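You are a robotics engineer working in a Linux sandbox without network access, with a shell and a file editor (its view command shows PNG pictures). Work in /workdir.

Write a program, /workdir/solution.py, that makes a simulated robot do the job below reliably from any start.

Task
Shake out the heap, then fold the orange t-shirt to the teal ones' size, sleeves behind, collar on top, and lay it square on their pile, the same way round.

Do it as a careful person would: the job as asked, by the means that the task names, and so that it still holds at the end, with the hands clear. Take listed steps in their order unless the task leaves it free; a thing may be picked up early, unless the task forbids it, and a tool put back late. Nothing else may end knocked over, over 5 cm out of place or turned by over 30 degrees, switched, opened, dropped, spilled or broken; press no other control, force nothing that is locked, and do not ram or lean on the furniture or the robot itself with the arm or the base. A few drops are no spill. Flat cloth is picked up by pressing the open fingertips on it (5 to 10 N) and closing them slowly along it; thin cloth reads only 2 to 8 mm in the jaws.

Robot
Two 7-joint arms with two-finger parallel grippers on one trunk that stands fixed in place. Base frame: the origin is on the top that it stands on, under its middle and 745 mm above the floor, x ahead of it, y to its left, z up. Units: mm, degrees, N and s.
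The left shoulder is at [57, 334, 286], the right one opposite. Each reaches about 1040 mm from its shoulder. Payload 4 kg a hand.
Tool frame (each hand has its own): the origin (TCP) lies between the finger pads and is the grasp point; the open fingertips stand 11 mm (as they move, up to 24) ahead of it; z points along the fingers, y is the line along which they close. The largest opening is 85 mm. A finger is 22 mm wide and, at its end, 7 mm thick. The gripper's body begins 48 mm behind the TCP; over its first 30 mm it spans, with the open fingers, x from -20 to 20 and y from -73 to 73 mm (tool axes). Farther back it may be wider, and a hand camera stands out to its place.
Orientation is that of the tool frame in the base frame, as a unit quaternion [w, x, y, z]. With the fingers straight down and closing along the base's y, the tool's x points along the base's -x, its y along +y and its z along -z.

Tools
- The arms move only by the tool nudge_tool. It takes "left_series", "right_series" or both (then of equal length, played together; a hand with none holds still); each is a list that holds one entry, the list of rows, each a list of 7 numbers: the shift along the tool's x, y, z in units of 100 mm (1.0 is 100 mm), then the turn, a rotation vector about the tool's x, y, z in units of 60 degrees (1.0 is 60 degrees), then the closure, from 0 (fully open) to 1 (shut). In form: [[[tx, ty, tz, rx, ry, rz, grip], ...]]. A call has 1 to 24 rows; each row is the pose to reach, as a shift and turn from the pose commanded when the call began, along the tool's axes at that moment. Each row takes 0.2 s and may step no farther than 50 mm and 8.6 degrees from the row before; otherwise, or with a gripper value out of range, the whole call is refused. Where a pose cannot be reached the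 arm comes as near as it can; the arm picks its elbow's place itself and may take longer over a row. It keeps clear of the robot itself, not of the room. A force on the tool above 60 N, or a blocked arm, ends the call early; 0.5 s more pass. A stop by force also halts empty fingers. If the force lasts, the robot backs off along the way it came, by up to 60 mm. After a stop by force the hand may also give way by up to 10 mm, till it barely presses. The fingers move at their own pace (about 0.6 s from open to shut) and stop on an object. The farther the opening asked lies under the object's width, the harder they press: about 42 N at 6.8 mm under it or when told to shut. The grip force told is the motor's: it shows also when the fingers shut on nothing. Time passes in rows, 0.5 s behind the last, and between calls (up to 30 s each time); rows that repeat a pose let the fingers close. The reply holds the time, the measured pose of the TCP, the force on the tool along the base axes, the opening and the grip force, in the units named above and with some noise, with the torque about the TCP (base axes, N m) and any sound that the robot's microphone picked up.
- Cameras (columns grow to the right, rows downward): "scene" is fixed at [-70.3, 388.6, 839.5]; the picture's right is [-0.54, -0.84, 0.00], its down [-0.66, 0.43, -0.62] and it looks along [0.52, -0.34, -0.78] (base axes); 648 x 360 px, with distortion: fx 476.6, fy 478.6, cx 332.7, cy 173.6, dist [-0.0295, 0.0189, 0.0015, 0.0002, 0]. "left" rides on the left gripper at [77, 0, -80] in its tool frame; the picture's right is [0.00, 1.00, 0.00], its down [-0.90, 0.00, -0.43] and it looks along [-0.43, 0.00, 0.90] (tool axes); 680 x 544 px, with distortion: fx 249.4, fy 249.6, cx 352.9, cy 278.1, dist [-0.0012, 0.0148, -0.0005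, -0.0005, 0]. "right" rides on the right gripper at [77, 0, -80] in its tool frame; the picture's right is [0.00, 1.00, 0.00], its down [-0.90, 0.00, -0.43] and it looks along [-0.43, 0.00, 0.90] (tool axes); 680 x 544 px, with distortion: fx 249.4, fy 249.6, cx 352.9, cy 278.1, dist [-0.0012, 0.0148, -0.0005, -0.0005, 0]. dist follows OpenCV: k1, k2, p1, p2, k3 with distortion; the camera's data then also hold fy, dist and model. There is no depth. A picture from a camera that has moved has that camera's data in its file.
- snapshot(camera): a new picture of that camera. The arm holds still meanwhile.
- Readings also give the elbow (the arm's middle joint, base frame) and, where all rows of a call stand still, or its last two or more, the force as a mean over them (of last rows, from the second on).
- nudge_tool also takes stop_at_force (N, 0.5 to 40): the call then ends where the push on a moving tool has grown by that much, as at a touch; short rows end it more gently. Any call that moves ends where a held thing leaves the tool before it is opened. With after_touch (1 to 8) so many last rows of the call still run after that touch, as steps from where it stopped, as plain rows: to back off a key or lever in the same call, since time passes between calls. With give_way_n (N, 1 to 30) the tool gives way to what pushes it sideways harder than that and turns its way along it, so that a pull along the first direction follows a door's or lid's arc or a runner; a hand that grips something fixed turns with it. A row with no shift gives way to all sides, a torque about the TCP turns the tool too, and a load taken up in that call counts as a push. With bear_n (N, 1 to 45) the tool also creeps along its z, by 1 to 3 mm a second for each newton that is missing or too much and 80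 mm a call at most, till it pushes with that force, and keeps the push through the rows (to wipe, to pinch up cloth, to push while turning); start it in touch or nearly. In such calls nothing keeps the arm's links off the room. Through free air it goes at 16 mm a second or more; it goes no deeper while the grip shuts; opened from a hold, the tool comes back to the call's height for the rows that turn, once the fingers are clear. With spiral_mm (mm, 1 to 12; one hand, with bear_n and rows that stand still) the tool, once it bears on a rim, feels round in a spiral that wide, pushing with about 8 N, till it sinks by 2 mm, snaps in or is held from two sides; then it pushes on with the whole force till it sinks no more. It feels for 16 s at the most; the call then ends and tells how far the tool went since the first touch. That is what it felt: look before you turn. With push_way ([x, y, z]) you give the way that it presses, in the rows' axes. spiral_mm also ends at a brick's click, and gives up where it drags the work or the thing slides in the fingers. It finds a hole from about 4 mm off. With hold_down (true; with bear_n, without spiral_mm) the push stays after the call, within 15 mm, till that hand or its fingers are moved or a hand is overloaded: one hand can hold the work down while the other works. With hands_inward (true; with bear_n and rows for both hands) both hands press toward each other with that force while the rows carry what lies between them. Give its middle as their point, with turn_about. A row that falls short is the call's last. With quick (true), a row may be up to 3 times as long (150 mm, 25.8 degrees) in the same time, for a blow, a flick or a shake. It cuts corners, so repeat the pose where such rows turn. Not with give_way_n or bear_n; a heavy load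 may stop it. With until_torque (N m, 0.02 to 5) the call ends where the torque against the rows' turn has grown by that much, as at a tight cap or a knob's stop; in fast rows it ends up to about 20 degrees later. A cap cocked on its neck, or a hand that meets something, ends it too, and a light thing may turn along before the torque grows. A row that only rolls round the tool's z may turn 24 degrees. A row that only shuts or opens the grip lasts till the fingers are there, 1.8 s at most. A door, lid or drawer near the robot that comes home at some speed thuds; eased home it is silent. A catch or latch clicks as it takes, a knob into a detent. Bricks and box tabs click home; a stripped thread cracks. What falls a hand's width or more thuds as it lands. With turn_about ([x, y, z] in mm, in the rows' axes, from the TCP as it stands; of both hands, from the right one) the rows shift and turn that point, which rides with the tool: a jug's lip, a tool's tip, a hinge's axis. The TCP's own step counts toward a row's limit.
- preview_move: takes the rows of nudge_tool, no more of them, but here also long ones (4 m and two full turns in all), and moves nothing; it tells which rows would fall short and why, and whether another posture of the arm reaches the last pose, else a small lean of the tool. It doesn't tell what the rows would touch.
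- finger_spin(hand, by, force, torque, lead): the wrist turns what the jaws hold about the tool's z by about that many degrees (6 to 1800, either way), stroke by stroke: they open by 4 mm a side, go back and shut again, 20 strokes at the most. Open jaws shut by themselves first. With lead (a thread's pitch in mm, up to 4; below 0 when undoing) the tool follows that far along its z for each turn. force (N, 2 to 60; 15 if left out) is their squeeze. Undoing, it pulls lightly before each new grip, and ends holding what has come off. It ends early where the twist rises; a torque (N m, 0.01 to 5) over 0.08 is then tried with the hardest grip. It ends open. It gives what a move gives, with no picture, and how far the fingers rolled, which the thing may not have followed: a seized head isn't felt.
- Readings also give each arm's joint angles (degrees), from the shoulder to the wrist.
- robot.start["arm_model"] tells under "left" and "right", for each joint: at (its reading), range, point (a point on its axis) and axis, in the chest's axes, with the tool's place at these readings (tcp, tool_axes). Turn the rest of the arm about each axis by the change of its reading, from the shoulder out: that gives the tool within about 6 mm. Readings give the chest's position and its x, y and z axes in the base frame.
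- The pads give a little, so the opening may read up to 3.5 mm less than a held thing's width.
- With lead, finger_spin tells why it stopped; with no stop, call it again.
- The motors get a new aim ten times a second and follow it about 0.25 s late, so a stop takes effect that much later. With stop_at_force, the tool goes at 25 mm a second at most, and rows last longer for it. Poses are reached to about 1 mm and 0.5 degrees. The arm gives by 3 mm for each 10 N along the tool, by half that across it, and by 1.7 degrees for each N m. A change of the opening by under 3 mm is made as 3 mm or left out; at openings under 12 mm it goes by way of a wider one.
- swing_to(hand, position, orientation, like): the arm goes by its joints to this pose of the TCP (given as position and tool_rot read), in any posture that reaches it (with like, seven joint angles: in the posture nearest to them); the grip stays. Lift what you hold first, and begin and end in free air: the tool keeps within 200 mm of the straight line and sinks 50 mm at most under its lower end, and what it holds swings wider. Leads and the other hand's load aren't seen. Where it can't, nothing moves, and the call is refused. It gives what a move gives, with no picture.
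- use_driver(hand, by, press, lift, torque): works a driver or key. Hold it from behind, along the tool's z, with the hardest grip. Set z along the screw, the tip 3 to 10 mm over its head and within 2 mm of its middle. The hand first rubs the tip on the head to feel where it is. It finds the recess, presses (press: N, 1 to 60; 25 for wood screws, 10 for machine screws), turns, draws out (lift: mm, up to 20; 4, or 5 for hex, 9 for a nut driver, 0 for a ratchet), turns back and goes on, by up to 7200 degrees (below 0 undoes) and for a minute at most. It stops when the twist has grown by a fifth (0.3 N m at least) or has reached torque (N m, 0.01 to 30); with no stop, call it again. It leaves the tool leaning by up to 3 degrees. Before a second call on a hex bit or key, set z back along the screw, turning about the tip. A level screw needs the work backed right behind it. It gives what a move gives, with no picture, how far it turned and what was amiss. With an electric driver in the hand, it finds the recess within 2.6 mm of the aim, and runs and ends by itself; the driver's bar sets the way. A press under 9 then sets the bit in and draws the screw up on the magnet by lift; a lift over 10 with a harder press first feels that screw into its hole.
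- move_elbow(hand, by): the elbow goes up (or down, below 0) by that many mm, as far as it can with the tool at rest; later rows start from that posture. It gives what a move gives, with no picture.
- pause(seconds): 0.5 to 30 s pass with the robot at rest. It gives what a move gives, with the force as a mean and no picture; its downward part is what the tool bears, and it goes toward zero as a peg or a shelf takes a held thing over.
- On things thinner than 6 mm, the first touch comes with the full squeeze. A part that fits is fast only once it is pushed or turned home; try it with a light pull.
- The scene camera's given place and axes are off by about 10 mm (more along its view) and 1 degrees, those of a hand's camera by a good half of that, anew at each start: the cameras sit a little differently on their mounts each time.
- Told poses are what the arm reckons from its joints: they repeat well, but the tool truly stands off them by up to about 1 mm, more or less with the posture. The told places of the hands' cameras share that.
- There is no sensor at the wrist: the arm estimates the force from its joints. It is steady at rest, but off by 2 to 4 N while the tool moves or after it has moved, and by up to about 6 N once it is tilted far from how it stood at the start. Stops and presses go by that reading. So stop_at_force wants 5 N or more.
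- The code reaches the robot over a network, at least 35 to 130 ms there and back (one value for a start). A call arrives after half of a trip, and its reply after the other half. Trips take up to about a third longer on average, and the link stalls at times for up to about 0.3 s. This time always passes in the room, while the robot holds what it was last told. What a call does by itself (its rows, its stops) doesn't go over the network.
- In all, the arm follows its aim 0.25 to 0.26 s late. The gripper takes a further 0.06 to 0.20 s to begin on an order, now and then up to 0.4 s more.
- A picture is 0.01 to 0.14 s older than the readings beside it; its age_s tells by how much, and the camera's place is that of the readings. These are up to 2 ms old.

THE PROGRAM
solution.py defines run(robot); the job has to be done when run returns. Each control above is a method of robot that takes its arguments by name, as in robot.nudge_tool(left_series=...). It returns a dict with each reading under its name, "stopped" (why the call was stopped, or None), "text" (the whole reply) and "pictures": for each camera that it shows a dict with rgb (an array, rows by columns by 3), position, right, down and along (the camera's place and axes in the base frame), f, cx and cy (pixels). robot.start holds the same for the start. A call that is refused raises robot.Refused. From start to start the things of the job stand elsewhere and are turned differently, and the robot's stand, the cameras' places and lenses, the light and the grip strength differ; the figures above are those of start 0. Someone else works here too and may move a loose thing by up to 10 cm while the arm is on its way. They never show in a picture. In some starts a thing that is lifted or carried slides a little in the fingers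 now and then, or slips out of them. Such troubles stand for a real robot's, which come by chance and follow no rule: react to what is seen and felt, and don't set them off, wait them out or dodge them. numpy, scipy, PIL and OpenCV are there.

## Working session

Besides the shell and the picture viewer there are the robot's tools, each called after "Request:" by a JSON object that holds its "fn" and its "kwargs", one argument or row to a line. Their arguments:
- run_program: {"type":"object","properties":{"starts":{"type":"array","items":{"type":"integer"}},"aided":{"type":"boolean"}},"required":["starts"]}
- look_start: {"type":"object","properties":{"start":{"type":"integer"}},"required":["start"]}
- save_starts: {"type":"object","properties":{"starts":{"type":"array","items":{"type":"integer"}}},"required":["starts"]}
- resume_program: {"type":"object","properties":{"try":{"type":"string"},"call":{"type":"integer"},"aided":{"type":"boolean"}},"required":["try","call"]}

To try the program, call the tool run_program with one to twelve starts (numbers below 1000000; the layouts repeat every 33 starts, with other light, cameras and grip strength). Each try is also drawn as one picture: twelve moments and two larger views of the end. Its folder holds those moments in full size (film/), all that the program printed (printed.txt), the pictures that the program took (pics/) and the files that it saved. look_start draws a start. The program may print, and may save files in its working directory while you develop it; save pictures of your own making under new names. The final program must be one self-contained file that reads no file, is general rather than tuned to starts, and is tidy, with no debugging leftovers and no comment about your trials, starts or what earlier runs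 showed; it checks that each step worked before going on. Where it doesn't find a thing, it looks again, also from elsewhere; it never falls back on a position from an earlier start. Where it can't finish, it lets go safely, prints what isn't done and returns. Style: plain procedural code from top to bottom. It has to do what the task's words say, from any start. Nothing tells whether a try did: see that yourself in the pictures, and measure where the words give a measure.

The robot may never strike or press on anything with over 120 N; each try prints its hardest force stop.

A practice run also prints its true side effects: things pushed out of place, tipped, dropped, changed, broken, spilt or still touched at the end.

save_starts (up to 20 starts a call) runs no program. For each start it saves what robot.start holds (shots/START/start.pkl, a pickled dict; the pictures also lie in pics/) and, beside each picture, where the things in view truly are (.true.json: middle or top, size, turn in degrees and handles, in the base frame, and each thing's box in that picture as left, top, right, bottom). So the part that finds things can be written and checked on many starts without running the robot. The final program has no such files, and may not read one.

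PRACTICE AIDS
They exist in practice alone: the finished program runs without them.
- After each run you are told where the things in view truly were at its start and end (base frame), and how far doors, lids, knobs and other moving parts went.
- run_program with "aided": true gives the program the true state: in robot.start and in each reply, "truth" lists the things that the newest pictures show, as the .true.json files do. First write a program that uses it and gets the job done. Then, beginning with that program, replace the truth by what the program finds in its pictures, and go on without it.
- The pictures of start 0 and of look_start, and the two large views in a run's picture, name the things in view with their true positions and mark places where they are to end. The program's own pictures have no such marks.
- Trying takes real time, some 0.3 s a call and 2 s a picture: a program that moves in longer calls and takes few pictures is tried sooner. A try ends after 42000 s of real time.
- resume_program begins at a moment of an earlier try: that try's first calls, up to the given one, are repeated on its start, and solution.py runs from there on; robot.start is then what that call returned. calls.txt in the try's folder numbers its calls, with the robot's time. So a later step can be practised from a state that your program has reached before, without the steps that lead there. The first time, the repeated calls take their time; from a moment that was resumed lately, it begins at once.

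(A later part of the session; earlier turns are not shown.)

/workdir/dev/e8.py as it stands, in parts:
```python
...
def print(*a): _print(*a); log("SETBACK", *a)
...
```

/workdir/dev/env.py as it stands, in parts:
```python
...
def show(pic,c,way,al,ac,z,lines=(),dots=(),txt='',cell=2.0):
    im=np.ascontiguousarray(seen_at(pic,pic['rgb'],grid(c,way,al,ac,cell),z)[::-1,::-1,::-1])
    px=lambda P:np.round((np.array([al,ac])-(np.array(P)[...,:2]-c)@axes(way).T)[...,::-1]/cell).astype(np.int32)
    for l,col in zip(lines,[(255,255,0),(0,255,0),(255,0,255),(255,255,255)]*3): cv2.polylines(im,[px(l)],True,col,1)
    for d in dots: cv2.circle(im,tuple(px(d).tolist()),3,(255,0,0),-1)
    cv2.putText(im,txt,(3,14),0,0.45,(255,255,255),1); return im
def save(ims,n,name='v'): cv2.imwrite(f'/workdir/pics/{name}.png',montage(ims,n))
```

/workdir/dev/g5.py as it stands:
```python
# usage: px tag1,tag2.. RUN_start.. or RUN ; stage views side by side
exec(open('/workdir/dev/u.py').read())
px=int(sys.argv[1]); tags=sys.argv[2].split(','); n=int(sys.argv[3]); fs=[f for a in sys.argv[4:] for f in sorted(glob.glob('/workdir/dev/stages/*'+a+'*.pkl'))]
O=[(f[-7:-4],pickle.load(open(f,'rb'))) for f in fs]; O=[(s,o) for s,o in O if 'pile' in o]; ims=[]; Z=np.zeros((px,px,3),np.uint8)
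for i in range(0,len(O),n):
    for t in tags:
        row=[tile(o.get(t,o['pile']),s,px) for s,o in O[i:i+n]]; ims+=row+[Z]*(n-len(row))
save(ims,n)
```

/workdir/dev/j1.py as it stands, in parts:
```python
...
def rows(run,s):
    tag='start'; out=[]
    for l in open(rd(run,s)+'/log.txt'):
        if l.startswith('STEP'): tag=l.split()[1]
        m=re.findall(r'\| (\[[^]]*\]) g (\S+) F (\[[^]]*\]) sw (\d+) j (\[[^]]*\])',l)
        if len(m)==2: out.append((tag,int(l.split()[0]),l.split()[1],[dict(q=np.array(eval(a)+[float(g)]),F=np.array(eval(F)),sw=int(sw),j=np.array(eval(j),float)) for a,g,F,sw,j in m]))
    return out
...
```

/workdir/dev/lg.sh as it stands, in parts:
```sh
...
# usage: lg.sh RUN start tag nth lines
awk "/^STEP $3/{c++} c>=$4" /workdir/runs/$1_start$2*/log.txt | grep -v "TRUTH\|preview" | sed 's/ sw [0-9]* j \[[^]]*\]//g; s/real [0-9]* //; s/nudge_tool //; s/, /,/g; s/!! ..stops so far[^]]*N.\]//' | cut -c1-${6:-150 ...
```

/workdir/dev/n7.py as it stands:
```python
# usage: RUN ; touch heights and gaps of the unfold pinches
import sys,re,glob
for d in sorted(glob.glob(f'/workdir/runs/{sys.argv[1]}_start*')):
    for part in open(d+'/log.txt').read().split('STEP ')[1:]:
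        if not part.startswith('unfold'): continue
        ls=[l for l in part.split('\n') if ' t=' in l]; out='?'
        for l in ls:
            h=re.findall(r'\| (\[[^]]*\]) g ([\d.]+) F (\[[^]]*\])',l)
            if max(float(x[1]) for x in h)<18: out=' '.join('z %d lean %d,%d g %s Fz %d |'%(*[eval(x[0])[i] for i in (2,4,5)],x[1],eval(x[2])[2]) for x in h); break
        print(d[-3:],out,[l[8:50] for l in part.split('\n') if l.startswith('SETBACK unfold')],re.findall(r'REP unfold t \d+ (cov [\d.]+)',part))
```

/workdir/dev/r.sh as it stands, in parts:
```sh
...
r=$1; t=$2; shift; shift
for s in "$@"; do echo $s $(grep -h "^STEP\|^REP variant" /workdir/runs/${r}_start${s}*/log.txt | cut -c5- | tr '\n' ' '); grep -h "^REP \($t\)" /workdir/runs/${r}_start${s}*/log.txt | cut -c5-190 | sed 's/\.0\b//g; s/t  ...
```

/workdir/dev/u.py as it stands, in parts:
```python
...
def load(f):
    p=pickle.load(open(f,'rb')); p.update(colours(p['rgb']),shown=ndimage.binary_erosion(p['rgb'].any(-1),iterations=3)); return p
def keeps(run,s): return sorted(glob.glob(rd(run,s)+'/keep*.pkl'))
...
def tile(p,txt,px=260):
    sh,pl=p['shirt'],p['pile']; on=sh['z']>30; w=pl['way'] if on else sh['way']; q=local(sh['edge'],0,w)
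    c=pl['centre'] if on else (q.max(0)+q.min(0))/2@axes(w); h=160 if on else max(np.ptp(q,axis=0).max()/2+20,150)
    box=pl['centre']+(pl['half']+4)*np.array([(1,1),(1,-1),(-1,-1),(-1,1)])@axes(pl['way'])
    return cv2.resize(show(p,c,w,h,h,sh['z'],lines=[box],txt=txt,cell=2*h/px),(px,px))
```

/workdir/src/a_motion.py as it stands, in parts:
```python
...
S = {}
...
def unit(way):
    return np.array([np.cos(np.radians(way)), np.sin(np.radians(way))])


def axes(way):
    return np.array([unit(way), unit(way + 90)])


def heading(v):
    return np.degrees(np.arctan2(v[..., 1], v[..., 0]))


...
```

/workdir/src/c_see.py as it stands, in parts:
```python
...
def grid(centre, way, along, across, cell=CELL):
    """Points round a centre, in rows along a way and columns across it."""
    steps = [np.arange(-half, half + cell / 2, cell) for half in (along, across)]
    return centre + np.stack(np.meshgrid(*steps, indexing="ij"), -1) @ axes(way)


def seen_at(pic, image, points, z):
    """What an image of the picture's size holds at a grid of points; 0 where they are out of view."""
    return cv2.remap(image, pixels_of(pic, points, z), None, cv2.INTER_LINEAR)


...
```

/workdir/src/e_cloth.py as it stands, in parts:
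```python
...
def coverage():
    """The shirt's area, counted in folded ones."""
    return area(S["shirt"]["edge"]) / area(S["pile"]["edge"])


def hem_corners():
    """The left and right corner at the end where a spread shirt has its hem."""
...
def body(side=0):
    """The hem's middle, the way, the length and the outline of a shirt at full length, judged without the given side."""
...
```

```bash
cd /workdir; diff old/030src/e_cloth.py old/033src/e_cloth.py; diff old/030src/f_run.py old/033src/f_run.py; cat > dev/q7.py <<'E'
# usage: px n RUN:start:tag:count ... ; kept views from the (last) one with that tag on
exec(open('/workdir/dev/u.py').read())
px=int(sys.argv[1]); ims=[]
for a in sys.argv[3:]:
    run,s,tag,n=a.split(':'); ks=keeps(run,s); tags=[pickle.load(open(f,'rb'))['tag'] for f in ks]
    i=tags.index(tag) if tag in tags else len(ks)
    row=[tile(load(f),s+' '+t,px) for f,t in zip(ks[i:i+int(n)],tags[i:])]; ims+=row+[np.zeros((px,px,3),np.uint8)]*(int(n)-len(row))
save(ims,int(sys.argv[2]))
E
python3 dev/q7.py 240 6 032:302:unfold:3 033:403:unfold:3 033:427:unfold:3 033:409:unfold:3; for s in 403 427 409 398; do grep REP runs/033_start$s/log.txt | cut -c1-40 | awk '{printf "%s %s; ", $2, $6}'; echo; done; python3 dev/n7.py 033
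```

```text
37a38,53
> def in_the_air(rows):
>     """Mirrored pairs of poses high over the free part of the table, from rows of across and z."""
>     return both(frame(np.array([420, 0]), S["room"][1] / 2), [(0, across, z, 0) for across, z in rows])
> 
> 
> def shake(low, high):
>     track([low] + [high, high, low, low] * 3, 140)
>     check_held()
> 
> 
> def at_full_length(half, strokes):
>     """A path that draws a shirt, hanging at full length, so many times toward the robot over the table."""
>     stroke = [(355, 400), (505, 445), (452, 417), (387, 373), (222, 190), (85, 42)]
>     return both(frame(*S["room"]), [(along, half + 3, z, 0) for along, z in strokes * stroke] + [(45, half, 6, 0)])
> 
> 
115a132,135
> def is_unfolded():
>     return coverage() > 2.1
> 
> 
163a184,197
> def flaw():
>     """What keeps the shirt on the pile from being neat with a little to spare, or None."""
>     centre, way, tall, _ = band()
>     points = local(S["shirt"]["edge"], centre, way + 180)
>     sides = np.array([side_at(points, np.linspace(10 - tall / 2, tall / 2 - 25, 30), s) for s in SIDES])
>     if np.abs([*overhang(), overhang().sum(0)]).max() > 22:
>         return "the shirt does not quite match the others' size and edges"
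>     if abs(wrap(way - S["pile"]["way"])) > 6:
>         return "the shirt lies a little askew on the pile"
>     if (sides.max(1) - np.median(sides, axis=1)).max() > 14:
>         return "some cloth sticks out at a side"
>     return "the collar lies a little off the middle" if abs(find_collar(points)[0][1]) > 18 else None
> 
> 
165c199
<     """Whether the front of the collar lies on top, in the middle of the near end."""
---
>     """Whether the front of the collar lies on top, at the near end."""
169c203
<     return abs(collar[1]) < 25 and max(seams) > 0.035
---
>     return max(seams) > 0.031
190c224
<     (middle, way, half), air = between(far_ends()), frame(np.array([420, 0]), S["room"][1] / 2)
---
>     middle, way, half = between(far_ends())
194c228
<     pairs = take(path + both(heap, [(0, half, 130, 0)]) + both(air, [(0, half, 370, 0), (0, widest, 350, 0)]))
---
>     pairs = take(path + both(heap, [(0, half, 130, 0)]) + in_the_air([(half, 370), (widest, 350)]))
203,205c237
<     low, high = onward(both(air, [(0, half - 4, 320, 0), (0, half - 8, 430, 0)]))
<     track([low] + [high, high, low, low] * 3, 140)
<     check_held()
---
>     shake(*onward(in_the_air([(half - 4, 320), (half - 8, 430)])))
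220d251
<     stroke = [(along, half + 3, z, 0) for along, z in ((355, 400), (505, 445), (452, 417), (387, 373), (222, 190), (85, 42))]
222c253
<     path += both(frame(hem, way), 2 * stroke + [(45, half, 6, 0)])
---
>     path += at_full_length(half, 2)
225a257,272
> 
> 
> def unfold(deeper):
>     """Lift the shirt by both sides of its collar and shake it, so that it falls open, and lay it down face up."""
>     (centre, way, _, _), end, half = band(), S["shirt"]["end"], 56
>     collar, _ = find_collar(-end * local(S["shirt"]["edge"], centre, way))
>     at, inward = frame(centre - end * collar @ axes(way), way), end * (10 + deeper / 2)
>     path = both(at, [(inward, half, 0, 0)], 40) + both(at, [(inward, half, 0, 0), (40 * end, half, 140, 0)])
>     path += both(at, [(110 * end, half, 430, 0)]) + in_the_air([(half, 410), (half, 490)]) + at_full_length(half, 1)[1:-1]
>     hem, way = S["room"]
>     pairs = take(path + leaving(path[-1], [shift(way, 0, s * 20) for s in SIDES]))
>     expect(hem + 240 * unit(way), way, 390, 5, 1)
>     track(pairs[:3])
>     check_held()
>     shake(*pairs[2:4])
>     lay(pairs[4:], 1)
35c35,36
<     achieve(is_spread, shake_out, 1)
---
>     if not is_spread() or coverage() < 3.2:
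>         perform(shake_out, 6)
53c54,57
<     return None if is_on_pile() else "the shirt does not lie square on the pile"
---
>     if not is_on_pile():
>         return "the shirt does not lie square on the pile"
>     achieve(is_flush, pat_sides, 2)
>     return flaw()
57c61
<     """Fold and stack the shirt, beginning anew after a mishap, and check the result."""
---
>     """Fold and stack the shirt; where that does not come out neat, unfold it and begin anew."""
59a64,66
>         print(f"Beginning anew, as {undone}.")
>         perform(unfold, 0)
>         achieve(is_unfolded, unfold, 2)
62,64c69
<     achieve(is_flush, pat_sides, 2)
<     require(np.abs([*overhang(), overhang().sum(0)]).max() < 25, "the shirt does not quite match the others' size and edges")
<     require(collar_shows(), "the collar is not seen in the middle on top")
---
>     require(collar_shows(), "the front of the collar is not seen on top")
heap 0.79; tray to; heap 0.83; shake 2.66; shake 2.76; flat 3.78; left 2.84; right 2.07; half 1.02; pile 0.94; unfold 2.25; shake 2.93; shake 3.08; flat 3.74; left 2.78; right 1.98; half 0.99; pile 0.99; tray to; 
heap 0.80; tray to; heap 0.86; free 0.80; shake 2.84; shake 2.85; flat 3.76; left 2.87; right 2.08; half 1.01; pile 1.07; unfold 2.28; shake 3.22; flat 3.75; left 2.86; right 1.97; half 0.96; pile 1.02; tray to; 
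heap 0.81; shake 2.69; shake 2.88; flat 3.74; left 2.76; right 2.04; half 0.98; pile 1.05; unfold 2.23; shake 0.88; shake 2.60; shake 2.81; flat 3.48; left 2.67; right 1.88; half 0.97; pile 1.05; 
heap 0.76; tray to; heap 0.77; shake 2.60; shake 2.68; flat 3.81; left 2.86; right 1.97; half 0.99; pile 0.92; unfold 0.91; unfold 0.91; unfold 0.91; shake 1.86; shake 1.04; flat 1.86; flat 2.05; unfold 2.07; unfold 2.19; shake 2.54; shake 1.00; flat 1.01; flat 1.53; 
398 z 50 lean -2,-1 g 0.0 Fz 1 | z 54 lean -1,-23 g 1.1 Fz 1 | ['unfold: a hand holds nothing.'] ['cov 0.91']
398 z 49 lean -3,-4 g 1.7 Fz 4 | z 55 lean -3,-27 g 0.0 Fz 0 | ['unfold: a hand holds nothing.'] ['cov 0.91']
398 ? ['unfold: the orange cloth seems to have mov'] ['cov 0.91']
398 z 1 lean 0,0 g 2.5 Fz 3 | z 4 lean -6,-12 g 0.0 Fz 8 | ['unfold: a hand holds nothing.'] ['cov 2.07']
398 z 2 lean 0,0 g 2.5 Fz 3 | z 3 lean -8,-11 g 2.0 Fz 3 | [] ['cov 2.19']
403 z 50 lean -1,-2 g 1.9 Fz 1 | z 56 lean 1,-23 g 2.5 Fz 1 | [] ['cov 2.25']
409 z 50 lean -1,-1 g 2.0 Fz -1 | z 56 lean -1,-28 g 1.7 Fz 0 | [] ['cov 2.23']
418 z 0 lean -2,-1 g 4.1 Fz 2 | z 20 lean -14,-20 g 0.0 Fz 0 | ['unfold: a hand holds nothing.'] ['cov 1.11']
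418 z 16 lean 6,3 g 2.4 Fz -1 | z 10 lean -9,-20 g 8.4 Fz 8 | ['unfold: stopped in row 4 (right hand): the'] ['cov 1.56']
418 ? ['unfold: the orange cloth seems to have mov'] ['cov 1.54']
418 ? ['unfold: the orange cloth seems to have mov'] ['cov 1.54']
418 z 43 lean 5,1 g 0.0 Fz 5 | z 49 lean -21,-11 g 0.0 Fz 1 | ['unfold: a hand holds nothing.'] ['cov 1.56']
418 ? ['unfold: the orange cloth seems to have mov'] ['cov 1.55']
419 z 51 lean 3,5 g 0.0 Fz 0 | z 55 lean -3,-28 g 0.0 Fz 0 | ['unfold: a hand holds nothing.'] ['cov 1.07']
419 z 49 lean 1,1 g 2.0 Fz 3 | z 54 lean 0,-24 g 0.0 Fz 0 | ['unfold: a hand holds nothing.'] ['cov 1.05']
419 z 49 lean 0,0 g 0.0 Fz 2 | z 56 lean -3,-27 g 0.0 Fz 0 | ['unfold: a hand holds nothing.'] ['cov 1.05']
419 z 4 lean 5,12 g 2.4 Fz 6 | z 2 lean 2,0 g 4.0 Fz 5 | [] ['cov 2.03']
419 z 4 lean 3,13 g 3.5 Fz 5 | z 2 lean 4,0 g 3.3 Fz 8 | [] ['cov 1.66']
419 z 3 lean 4,10 g 2.9 Fz 6 | z 2 lean 2,-3 g 3.5 Fz 13 | [] ['cov 1.83']
422 z 52 lean 10,-8 g 0.0 Fz 1 | z 52 lean 8,-20 g 2.0 Fz 0 | ['unfold: a hand holds nothing.'] ['cov 0.96']
422 z 72 lean 7,-14 g 0.0 Fz -2 | z 50 lean 8,-23 g 2.0 Fz 1 | ['unfold: a hand holds nothing.'] ['cov 0.99']
422 z 58 lean 8,-11 g 0.0 Fz 0 | z 49 lean 9,-22 g 2.0 Fz 0 | ['unfold: a hand holds nothing.'] ['cov 0.97']
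422 z 2 lean 0,2 g 3.3 Fz 0 | z 2 lean 0,-11 g 0.0 Fz 2 | ['unfold: a hand holds nothing.'] ['cov 2.92']
424 z 49 lean 0,-1 g 2.3 Fz 2 | z 51 lean 3,-14 g 0.0 Fz 0 | ['unfold: a hand holds nothing.'] ['cov 1.08']
424 z 49 lean 0,-1 g 0.0 Fz 2 | z 52 lean 5,-14 g 0.0 Fz 0 | ['unfold: a hand holds nothing.'] ['cov 1.09']
424 z 49 lean 0,-1 g 0.0 Fz 3 | z 52 lean 4,-13 g 0.0 Fz 0 | ['unfold: a hand holds nothing.'] ['cov 1.09']
424 z 3 lean -4,3 g 3.1 Fz 3 | z 4 lean -6,-11 g 2.1 Fz 6 | [] ['cov 2.20']
427 z 54 lean 0,21 g 3.2 Fz 2 | z 52 lean 2,-10 g 2.2 Fz 1 | [] ['cov 2.28']
```

View /workdir/pics/v.png

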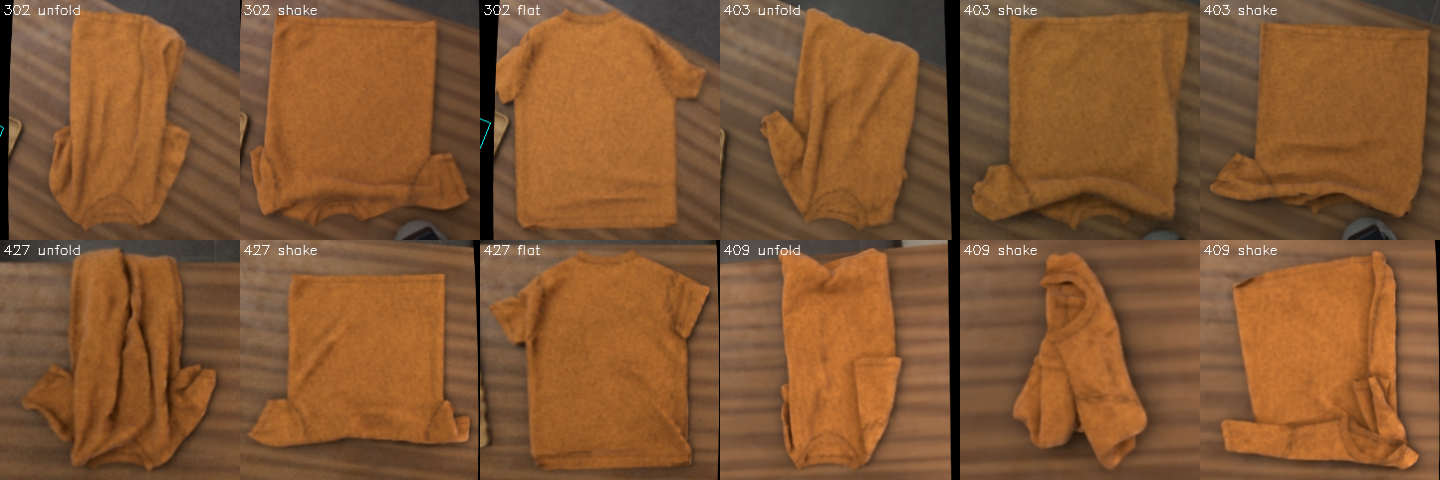

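```bash
cd /workdir; awk '/STEP unfold/{f=1} f{print}' runs/033_start409/log.txt | grep -v snapshot | sed 's/ sw [0-9]* j \[[^]]*\]//g; s/real [0-9]* //' | cut -c1-250 | sed -n '8,42p'; diff old/030src/d_steps.py old/033src/d_steps.py
```

```text
177 nudge_tool t=295.5 | [290, 504, 81, 251, 0, -1] g 39.9 F [-3, 1, 1] | [256, 395, 142, 90, 1, -29] g 40.3 F [0, -2, 0]
178 nudge_tool t=297.8 | [291, 504, 50, 251, -1, -1] g 39.9 F [-1, 0, 4] | [257, 395, 143, 90, 1, -29] g 40.3 F [0, -2, 0] !! ["stopped in row 9 (left hand): the force on the tool changed by as much as was asked; the commanded pose now lies on the ro
179 nudge_tool t=298.8 | [291, 504, 50, 251, -1, -1] g 39.9 F [-1, 0, 5] | [254, 398, 82, 89, -1, -28] g 40.3 F [0, -2, 1]
180 nudge_tool t=301.1 | [291, 504, 51, 251, 0, -1] g 39.9 F [-2, 0, 2] | [254, 398, 52, 89, -1, -28] g 40.3 F [0, -2, 3] !! ["stopped in row 9 (right hand): the force on the tool changed by as much as was asked; the commanded pose now lies on the ro
181 nudge_tool t=308.8 | [291, 505, 50, 251, -1, -1] g 2.0 F [0, 0, -1] | [254, 397, 56, 89, -1, -28] g 1.7 F [0, -1, 0]
182 nudge_tool t=313.9 | [422, 58, 410, 267, -3, 4] g 2.0 F [0, 0, 1] | [418, -54, 410, 109, -5, -9] g 1.7 F [0, 0, 0]
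183 nudge_tool t=318.5 | [421, 57, 411, 267, -3, 3] g 2.0 F [-1, 0, 1] | [419, -55, 410, 108, -5, -9] g 1.7 F [1, -1, 0]
184 nudge_tool t=320.1 | [662, 23, 447, 265, -25, 6] g 2.0 F [0, -1, -1] | [654, -94, 444, 103, -19, -5] g 1.7 F [-1, -1, 0]
185 nudge_tool t=323.9 | [244, 59, 42, 265, 0, 0] g 2.0 F [0, 0, 0] | [235, -59, 42, 105, -2, -8] g 1.7 F [-1, 0, 1]
186 nudge_tool t=324.9 | [244, 59, 45, 265, 0, 0] g 30.0 F [-1, 0, 0] | [235, -59, 45, 105, -2, -8] g 29.7 F [-1, -1, 0]
187 nudge_tool t=326.3 | [246, 79, 156, 265, 2, -4] g 30.0 F [0, 0, -2] | [235, -77, 156, 104, 5, 0] g 29.7 F [-1, -2, 0]
188 nudge_tool t=327.4 | [294, 90, 235, 265, 6, -7] g 48.5 F [0, -1, 0] | [339, -184, 231, 92, 11, 4] g 47.9 F [0, -1, 0]
189 nudge_tool t=328.4 | [334, 41, 312, 265, 3, -3] g 66.7 F [-1, 1, 0] | [421, -232, 305, 81, 7, 2] g 67.3 F [-1, -2, 1]
190 swing_to t=330.6 | [334, 41, 313, 265, 3, -3] g 66.7 F [0, 1, 0] | [420, -233, 305, 81, 7, 2] g 67.3 F [-1, -2, 1]
191 nudge_tool t=331.8 | [390, -35, 391, 265, 1, -1] g 85.1 F [-2, 0, -1] | [484, -255, 380, 70, 2, 0] g 85.1 F [-1, -1, 2]
REP unfold t 332 cov 2.23
STEP shake
193 nudge_tool t=333.4 | [350, 25, 293, 271, 0, 1] g 71.9 F [0, 0, 0] | [450, -242, 287, 81, 4, -2] g 71.9 F [0, -2, 1]
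194 nudge_tool t=334.4 | [322, 62, 197, 278, 1, 2] g 58.4 F [0, 0, -2] | [400, -205, 193, 93, 4, -4] g 58.1 F [0, -2, 0]
195 nudge_tool t=335.6 | [289, 63, 98, 285, -4, 10] g 45.2 F [1, 1, -1] | [334, -118, 99, 104, 1, -7] g 44.9 F [0, -2, 2]
196 preview_move every row is in reach
199 nudge_tool t=344.4 | [287, 64, 4, 286, -4, 13] g 4.3 F [0, 0, 2] | [337, -114, 6, 103, 0, -7] g 6.3 F [2, -3, 14]
200 nudge_tool t=347.1 | [425, 112, 371, 268, 2, -1] g 4.3 F [-1, -4, -1] | [414, -114, 370, 86, 3, 2] g 5.6 F [-1, 2, 1]
201 nudge_tool t=348.6 | [427, 140, 365, 268, 3, -1] g 4.3 F [0, -2, -1] | [414, -141, 365, 86, 3, 2] g 0.0 F [-1, -1, 1] !! ['stopped in row 3 (right hand): the held thing left the tool; the commanded pose is now the measured one']
SETBACK shake_out: a hand holds nothing.
202 preview_move every row is in reach
203 nudge_tool t=351.5 | [419, 45, 70, 265, 3, -4] g 4.3 F [1, 0, -1] | [400, -174, 70, 85, 9, 5] g 0.0 F [-1, -2, 1]
204 nudge_tool t=353.0 | [419, 46, 73, 265, 3, -4] g 30.4 F [-1, 1, -2] | [399, -175, 73, 85, 9, 5] g 30.0 F [0, -2, 1]
205 nudge_tool t=354.8 | [423, 40, 149, 265, 3, -4] g 30.4 F [-1, 1, -2] | [411, -167, 149, 85, 9, 5] g 30.0 F [-1, -2, 0]
206 nudge_tool t=356.6 | [419, 53, 229, 265, 1, -1] g 48.5 F [-1, 0, 0] | [437, -235, 226, 80, 6, 2] g 48.8 F [0, -1, 0]
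207 nudge_tool t=358.3 | [415, 25, 308, 265, -1, 1] g 66.3 F [0, 0, 0] | [465, -261, 303, 75, 3, 1] g 66.3 F [-1, -2, 1]
208 nudge_tool t=359.3 | [419, -34, 388, 265, -3, 3] g 85.1 F [-1, 1, -1] | [484, -256, 379, 70, 0, 0] g 85.1 F [0, -2, 1]
210 nudge_tool t=361.2 | [394, -6, 389, 265, -2, 2] g 85.1 F [1, 2, -1] | [490, -278, 380, 70, 0, 0] g 85.1 F [0, -1, 0]
211 nudge_tool t=362.9 | [376, -6, 391, 265, -1, 1] g 85.1 F [0, 0, -1] | [489, -273, 380, 70, 0, 0] g 85.1 F [0, -1, 0]
212 nudge_tool t=363.9 | [364, -16, 391, 265, 0, 0] g 85.1 F [2, 1, 0] | [483, -256, 381, 70, 0, 0] g 85.1 F [0, -1, 0]
158a159,167
> def half_outline(side, z):
>     """One side of the shirt on the pile, seen from right above that side, so that nothing hangs down unseen."""
>     centre, way = S["pile"]["centre"], S["pile"]["way"]
>     pic = view(centre + 125 * unit(way + 90 * side), way, 310)
>     edge = outline(pic, pic["orange"], z)
>     edge = edge[side * local(edge, centre, way)[:, 1] > 0]
>     return edge[np.argsort((heading(edge - centre) - way) % 360)]
> 
> 
161c170
<     shirt = S["shirt"]
---
>     shirt, pile = S["shirt"], S["pile"]
163,165d171
<     if distance_to("pile", outline(pic, pic["orange"], z).mean(0)) < 0:
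<         z += S["pile"]["top"]
<         follow_pile(pic)
166a173,178
>     if distance_to("pile", edge.mean(0)) < 0:
>         z += pile["top"]
>         follow_pile(pic)
>         edge = outline(pic, pic["orange"], z)
>         if distance_to("pile", edge).max() < 40 and length(edge.mean(0) - pile["centre"]) < 40:
>             edge = np.vstack([half_outline(side, z) for side in SIDES])
```

```bash
cd /workdir; cat > dev/n8.py <<'E'
# usage: RUN.. ; per shake: half distance at pinch, gaps, half distance after stretch, stop
import sys,re,glob,numpy as np
for run in sys.argv[1:]:
  for f in sorted(glob.glob(f'/workdir/runs/{run}_start*/log.txt')):
    tag=None; out=[]; rows=[]; prev=''
    for l in open(f):
        if l.startswith('STEP'): prev,tag=tag,l.split()[1]; rows=[]
        m=re.findall(r'\| \[([^]]*)\] g ([\d.]+)',l)
        if tag=='shake' and len(m)==2 and max(float(m[0][1]),float(m[1][1]))<16:
            q=np.array([eval(a) for a,_ in m]); rows.append((np.linalg.norm(q[0,:2]-q[1,:2])/2,m[0][1],m[1][1],'LOST' if 'left the tool' in l else 'F' if 'stopped' in l else ''))
        if l.startswith('REP shake') and rows: r=rows[min(2,len(rows)-1)]; out.append('%s%.0f g %s %s>%.0f%s c%s'%('U:' if prev=='unfold' else '',*rows[0][:3],r[0],r[3],l.split()[5]))
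    print(f.split('start')[1][:3],' | '.join(out))
E
python3 dev/n8.py 032 033 029
```

```text
302 U:128 g 5.1 2.7>194F c3.56
398 107 g 4.5 4.8>220 c2.60 | 204 g 7.3 3.9>222 c2.68 | U:112 g 4.5 6.7>149F c1.86 | 143 g 4.5 4.8>180LOST c1.04 | U:99 g 2.8 3.6>148F c2.54 | 144 g 3.6 4.8>172F c1.00
403 107 g 6.8 3.7>216 c2.66 | 195 g 6.8 4.0>216 c2.76 | U:116 g 5.9 7.8>156F c2.93 | 159 g 4.3 5.9>197F c3.08
409 108 g 6.9 5.0>218 c2.69 | 203 g 6.9 4.3>217 c2.88 | U:92 g 4.3 6.3>141LOST c0.88 | 142 g 5.6 6.3>180F c2.60 | 155 g 5.0 7.3>180F c2.81
418 108 g 5.1 3.2>223 c2.61 | 188 g 3.5 4.1>219F c2.80 | U:190 g 0.0 1.9>190 c1.53 | 184 g 0.0 4.3>184 c1.52 | 179 g 0.0 4.9>179 c1.54 | U:182 g 0.0 5.1>182 c1.60 | 177 g 1.9 4.3>222 c2.37 | 187 g 5.9 3.2>223 c2.19
419 106 g 4.4 3.3>222 c2.53 | 200 g 5.3 6.4>222 c2.60 | U:122 g 4.0 7.9>153F c1.97 | 153 g 4.4 6.4>203LOST c0.68 | U:96 g 6.8 4.0>171LOST c0.80 | 102 g 3.5 5.5>136F c1.24 | 129 g 7.7 4.8>187F c2.92 | 194 g 6.8 4.8>221 c2.73
422 108 g 6.4 4.8>214 c2.64 | 199 g 5.9 4.8>214 c2.81 | U:120 g 3.5 4.0>150F c2.00 | 145 g 5.3 3.3>214 c2.45 | U:148 g 3.5 4.8>216 c2.61 | 197 g 5.3 5.9>214 c2.68
424 107 g 6.3 4.4>215 c2.70 | 201 g 3.6 3.6>213 c2.70 | U:118 g 6.1 2.3>145F c1.96 | 141 g 4.8 4.4>205F c2.43 | U:104 g 4.0 2.3>149F c2.91 | 195 g 2.7 5.2>214 c2.43
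427 99 g 4.0 3.6>216 c2.84 | 195 g 5.0 5.0>217 c2.85 | U:151 g 3.2 3.6>216 c3.22
330 106 g 7.3 3.6>214 c2.53
331 108 g 5.2 4.8>215 c2.65
334 107 g 6.8 5.2>220 c2.61
336 107 g 4.4 5.3>218 c2.47
339 108 g 5.1 3.5>216 c2.60
341 108 g 6.8 3.6>218 c2.60
343 108 g 6.8 4.8>218 c2.67
344 109 g 5.1 4.7>217 c2.63
346 109 g 4.8 3.3>217 c2.62
349 109 g 4.4 4.4>214 c2.66
351 108 g 4.8 4.8>218 c2.66
352 106 g 4.6 3.0>221 c2.61
```

```bash
cd /workdir; for s in 398 403 409 418 419 422 424 427; do grep -E "REP (pile|pat)" runs/033_start$s/log.txt | sed "s/^REP/$s/; s/\.0\b//g; s/, /,/g; s/cov [0-9.]* //" | cut -c1-175; done; cat > dev/q8.py <<'E'
exec(open('/workdir/dev/u.py').read())
ims={t:[] for t in ('flat','right','half','pile')}
for s in '398 403 409 419 422 424 427'.split():
    ks=keeps('033',s); tags=[pickle.load(open(f,'rb'))['tag'] for f in ks]
    for t in ims: ims[t].append(tile(load(ks[tags.index(t)]),s+' '+t,200))
save(sum(ims.values(),[]),7)
E
python3 dev/q8.py
```

```text
398 pile t 312 tall 211 [161,191,172,167,170] beyond [[-3,-13],[-2,9]] 3.2 True True collar [102,-18] some cloth sticks out at a side
403 pile t 325 tall 222 [174,175,171,162,173] beyond [[-1,-10],[-2,6]] 5.8 True True collar [104,-24] the collar lies a little off the m
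403 pile t 604 tall 223 [179,184,181,171,172] beyond [[-8,-2],[2,3]] 2.2 True True collar [107,-18] 
409 pile t 279 tall 229 [168,185,183,185,182] beyond [[1,-2],[0,-0]] 0.5 True True collar [113,-12] 
409 pile t 599 tall 241 [174,167,184,179,170] beyond [[2,8],[-2,1]] 0.2 True False collar [116,12] 
418 pile t 335 tall 226 [130,192,191,188,180] beyond [[-4,-0],[30,-25]] -2.1 False True collar [98,-14] the shirt does not quite match the
418 pile t 381 tall 248 [133,188,183,227,195] beyond [[12,-22],[50,30]] -48.1 False True collar [108,-14] the shirt does not quite match the
418 pile t 420 tall 288 [113,192,190,180,106] beyond [[-6,-3],[48,14]] -37.4 False False collar [122,50] the shirt does not quite match the
418 pile t 456 tall 301 [155,206,175,148,79] beyond [[4,48],[46,-20]] -15.2 False False collar [133,-42] the shirt does not quite match the
419 pile t 318 tall 229 [176,200,189,178,183] beyond [[-5,2],[-6,19]] 2.4 True True collar [110,-14] some cloth sticks out at a side
419 pat t 337 tall 228 [173,199,190,181,184] beyond [[-7,3],[-7,19]] 1.3 True True collar [111,-12] some cloth sticks out at a side
419 pat t 359 tall 228 [174,199,190,182,185] beyond [[-7,4],[-7,17]] 0.6 True True collar [112,-12] 
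419 pile t 1001 tall 233 [156,181,180,178,167] beyond [[-3,5],[-11,3]] -0.4 True False collar [110,-18] 
422 pile t 270 tall 221 [183,209,202,191,174] beyond [[-2,-7],[21,4]] 0.2 True True collar [109,28] the shirt does not quite match the
422 pat t 303 tall 224 [187,204,198,190,179] beyond [[1,-5],[11,15]] 1.3 True True collar [111,28] the shirt does not quite match the
422 pat t 323 tall 230 [174,192,192,186,178] beyond [[-0,-4],[0,15]] -3.5 True True collar [110,30] the collar lies a little off the m
424 pile t 266 tall 222 [202,201,193,181,175] beyond [[-3,-3],[6,15]] -0.9 True True collar [108,22] the collar lies a little off the m
424 pat t 287 tall 223 [194,190,190,180,174] beyond [[-3,-2],[1,8]] -0.8 True True collar [108,18] 
427 pile t 322 tall 231 [181,192,181,178,178] beyond [[-1,-0],[-5,10]] 2.4 True True collar [112,-4] 
427 pile t 534 tall 228 [171,175,179,176,169] beyond [[-3,-0],[-5,1]] 2.1 True True collar [111,-2] 
```

View /workdir/pics/v.png

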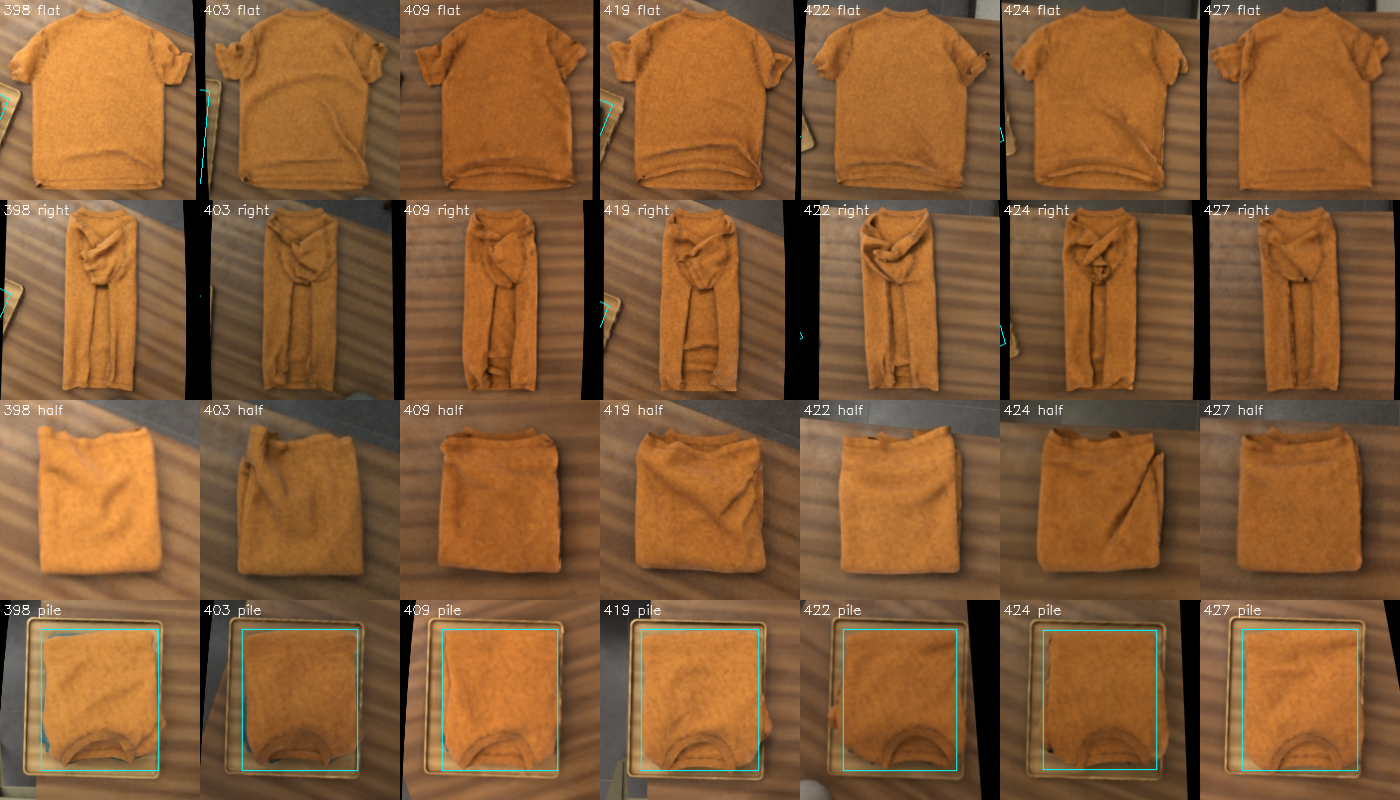

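```bash
cd /workdir; cat > dev/q9.py <<'E'
# flat quality against the gaps of the hem pinch
exec(open('/workdir/dev/u.py').read())
R=[]
for run in sys.argv[1:]:
  for d in sorted(glob.glob(f'/workdir/runs/{run}_start*')):
    tag=None; G=[]; got=False
    for l in open(d+'/log.txt'):
        if l.startswith('STEP'): tag=l.split()[1]; got=False
        m=re.findall(r'\| \[([^]]*)\] g ([\d.]+)',l)
        if tag=='flat' and len(m)==2 and not got and max(float(m[0][1]),float(m[1][1]))<16: G.append((float(m[0][1]),float(m[1][1]))); got=True
    ks=sorted(glob.glob(d+'/keep*.pkl')); tags=[pickle.load(open(f,'rb'))['tag'] for f in ks]
    idx=[i for i,t in enumerate(tags) if t=='flat']
    if len(idx)!=len(G): continue
    for i,g in zip(idx,G):
        p=load(ks[i]); S['shirt']=p['shirt']; S['pile']=p['pile']
        try: hem,way,tall,pts=body()
        except Setback: continue
        if coverage()<3.3: continue
        sh=np.log(seen_at(p,np.float32(p['rgb'][...,:2].sum(-1)),grid(hem+120*unit(way),way,104,130),5)+1)
        e=cv2.GaussianBlur(sh,(0,0),1.5)-cv2.GaussianBlur(sh,(0,0),8); w=e[4:-4,4:-4].std()*1000
        R.append((w,d[-3:],g,tags[i-1],tall,coverage(),p,load(ks[i-1]),hem,way))
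R.sort(key=lambda r:r[0])
print('; '.join('%s w%.0f g%.1f,%.1f %s t%.0f'%(r[1],r[0],*r[2],r[3][0],r[4]) for r in R))
pick=R[:5]+R[-5:]; ims=[]
for r in pick:
    q=r[7]; S['shirt']=q['shirt']; c=hem_corners(); w=heading(c[0]-c[1])-90
    ims.append(show(q,c.mean(0)-q['shirt']['end']*25*unit(w),w,45,185,5,txt=r[1]+' before',cell=1))
for r in pick: ims.append(show(r[6],r[8]+30*unit(r[9]),r[9],45,185,5,txt='%s g %.1f %.1f'%(r[1],*r[2]),cell=1))
save(ims[:5]+ims[10:15]+ims[5:10]+ims[15:],5)
E
python3 dev/q9.py 024 029 033
```

```text
319 w16 g4.8,4.8 f t404; 330 w18 g6.4,5.6 f t405; 418 w18 g3.5,4.9 s t424; 330 w19 g3.9,5.6 s t432; 346 w24 g3.3,3.3 s t427; 427 w25 g4.0,5.8 s t437; 319 w25 g3.7,3.7 s t415; 302 w25 g5.7,4.5 s t436; 427 w27 g2.9,4.3 s t434; 328 w28 g7.2,5.2 s t438; 403 w29 g4.7,3.1 s t434; 322 w30 g3.0,2.7 s t438; 334 w31 g6.8,3.2 s t439; 309 w35 g3.2,3.2 s t438; 297 w35 g5.9,3.5 s t436; 403 w36 g4.3,3.1 s t442; 336 w37 g4.8,3.2 s t437; 422 w37 g4.8,4.4 s t437; 351 w37 g3.6,4.0 s t436; 331 w40 g3.2,4.0 s t438; 305 w42 g4.8,4.8 s t439; 343 w43 g5.6,5.2 s t416; 409 w44 g4.3,3.3 s t443; 307 w45 g4.7,3.9 s t437; 349 w46 g4.1,6.0 s t436; 422 w47 g4.4,6.4 f t374; 424 w48 g4.0,4.4 s t437; 344 w50 g4.7,3.1 s t434; 339 w52 g3.5,3.5 s t437; 317 w52 g3.6,5.0 s t439; 352 w54 g6.5,4.2 s t430; 409 w55 g3.6,6.3 s t408; 312 w55 g2.7,4.9 s t415; 314 w65 g4.8,4.1 s t432; 315 w66 g5.6,5.1 s t416; 341 w69 g4.4,4.0 s t437
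```

View /workdir/pics/v.png

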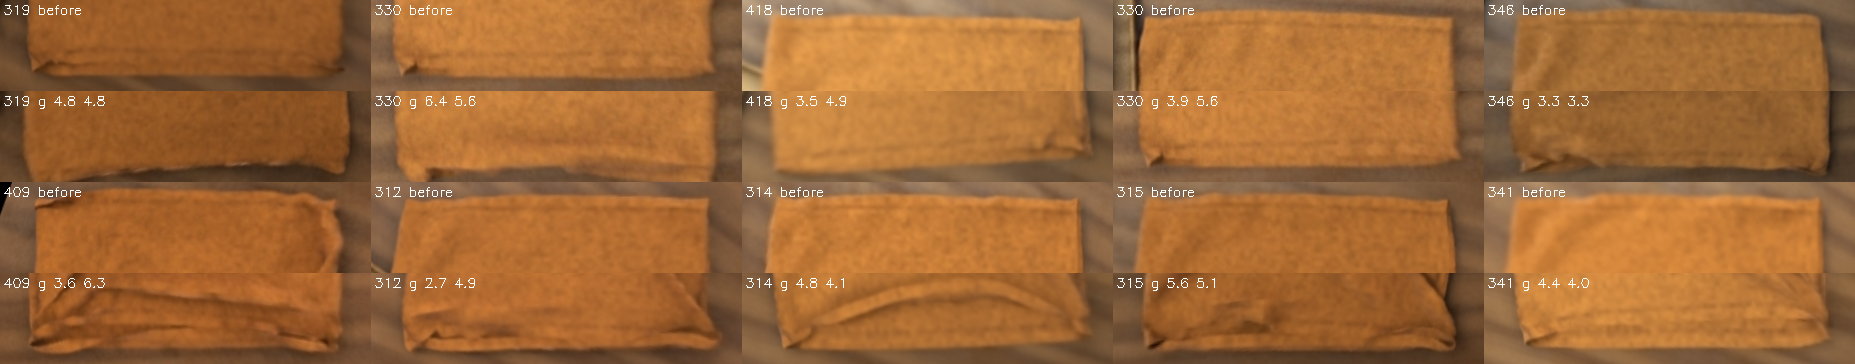

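```bash
cd /workdir; grep -c "STEP flat" runs/02[049]_start*/log.txt runs/018_start*/log.txt | grep -v ":1" | tr '\n' ' '; python3 dev/q7.py 250 6 024:319:flat:6 029:330:flat:6
```

```text
runs/020_start272/log.txt:6 runs/020_start295/log.txt:0 runs/024_start297/log.txt:5 runs/024_start319/log.txt:2 runs/029_start330/log.txt:2 runs/018_start262/log.txt:2 
```

View /workdir/pics/v.png

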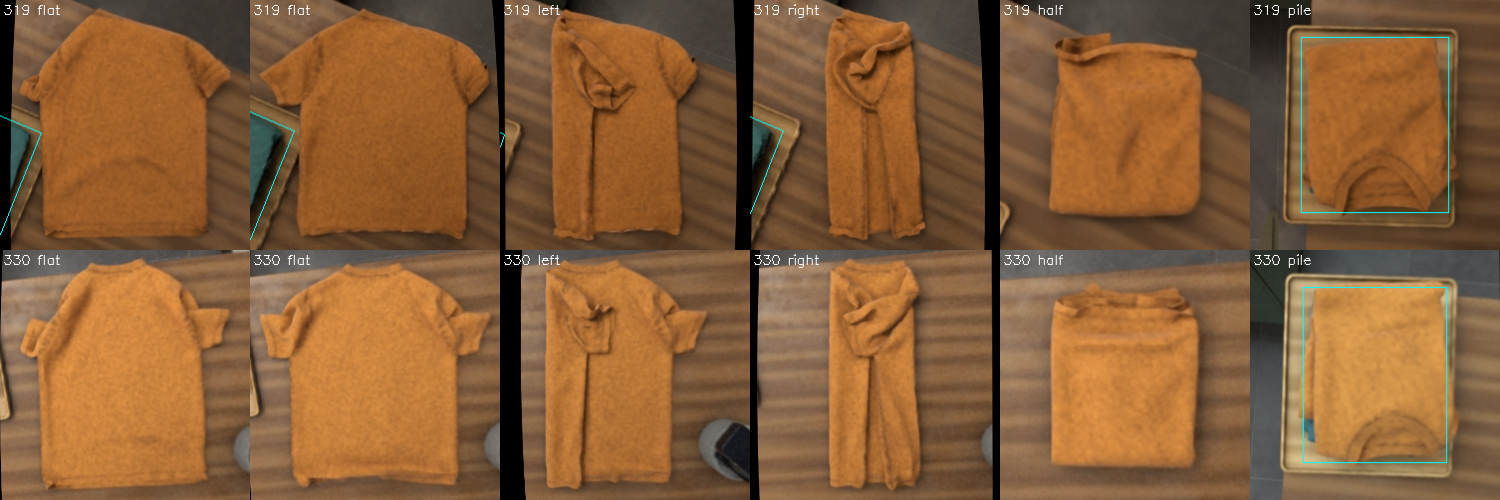

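```bash
cd /workdir; cat > dev/q10.py <<'E'
exec(open('/workdir/dev/u.py').read())
import os
def st(a):
    f=f'/workdir/dev/stages/{a[:3]}_start{a[4:]}.pkl'
    return pickle.load(open(f,'rb'))
ims={t:[] for t in ('flat','left','right')}
for a in sys.argv[1:]:
    o=st(a); S['shirt']=o['flat']['shirt']; S['pile']=o['flat']['pile']; hem,way,tall,p=body()
    for t in ims: ims[t].append(show(o[t],hem+(tall-105)*unit(way),way,125,230 if 0 else 225,8,txt=a[4:]+' '+t,cell=1.45,lines=[hem+np.array([(0,89),(500,89),(500,-89),(0,-89)])@axes(way)]))
save(sum(ims.values(),[]),len(sys.argv)-1)
E
python3 dev/g2.py 033 > /dev/null; python3 dev/q10.py 034:429 030:356 024:302 029:330 034:439 034:438
```

```text
(no output)
```

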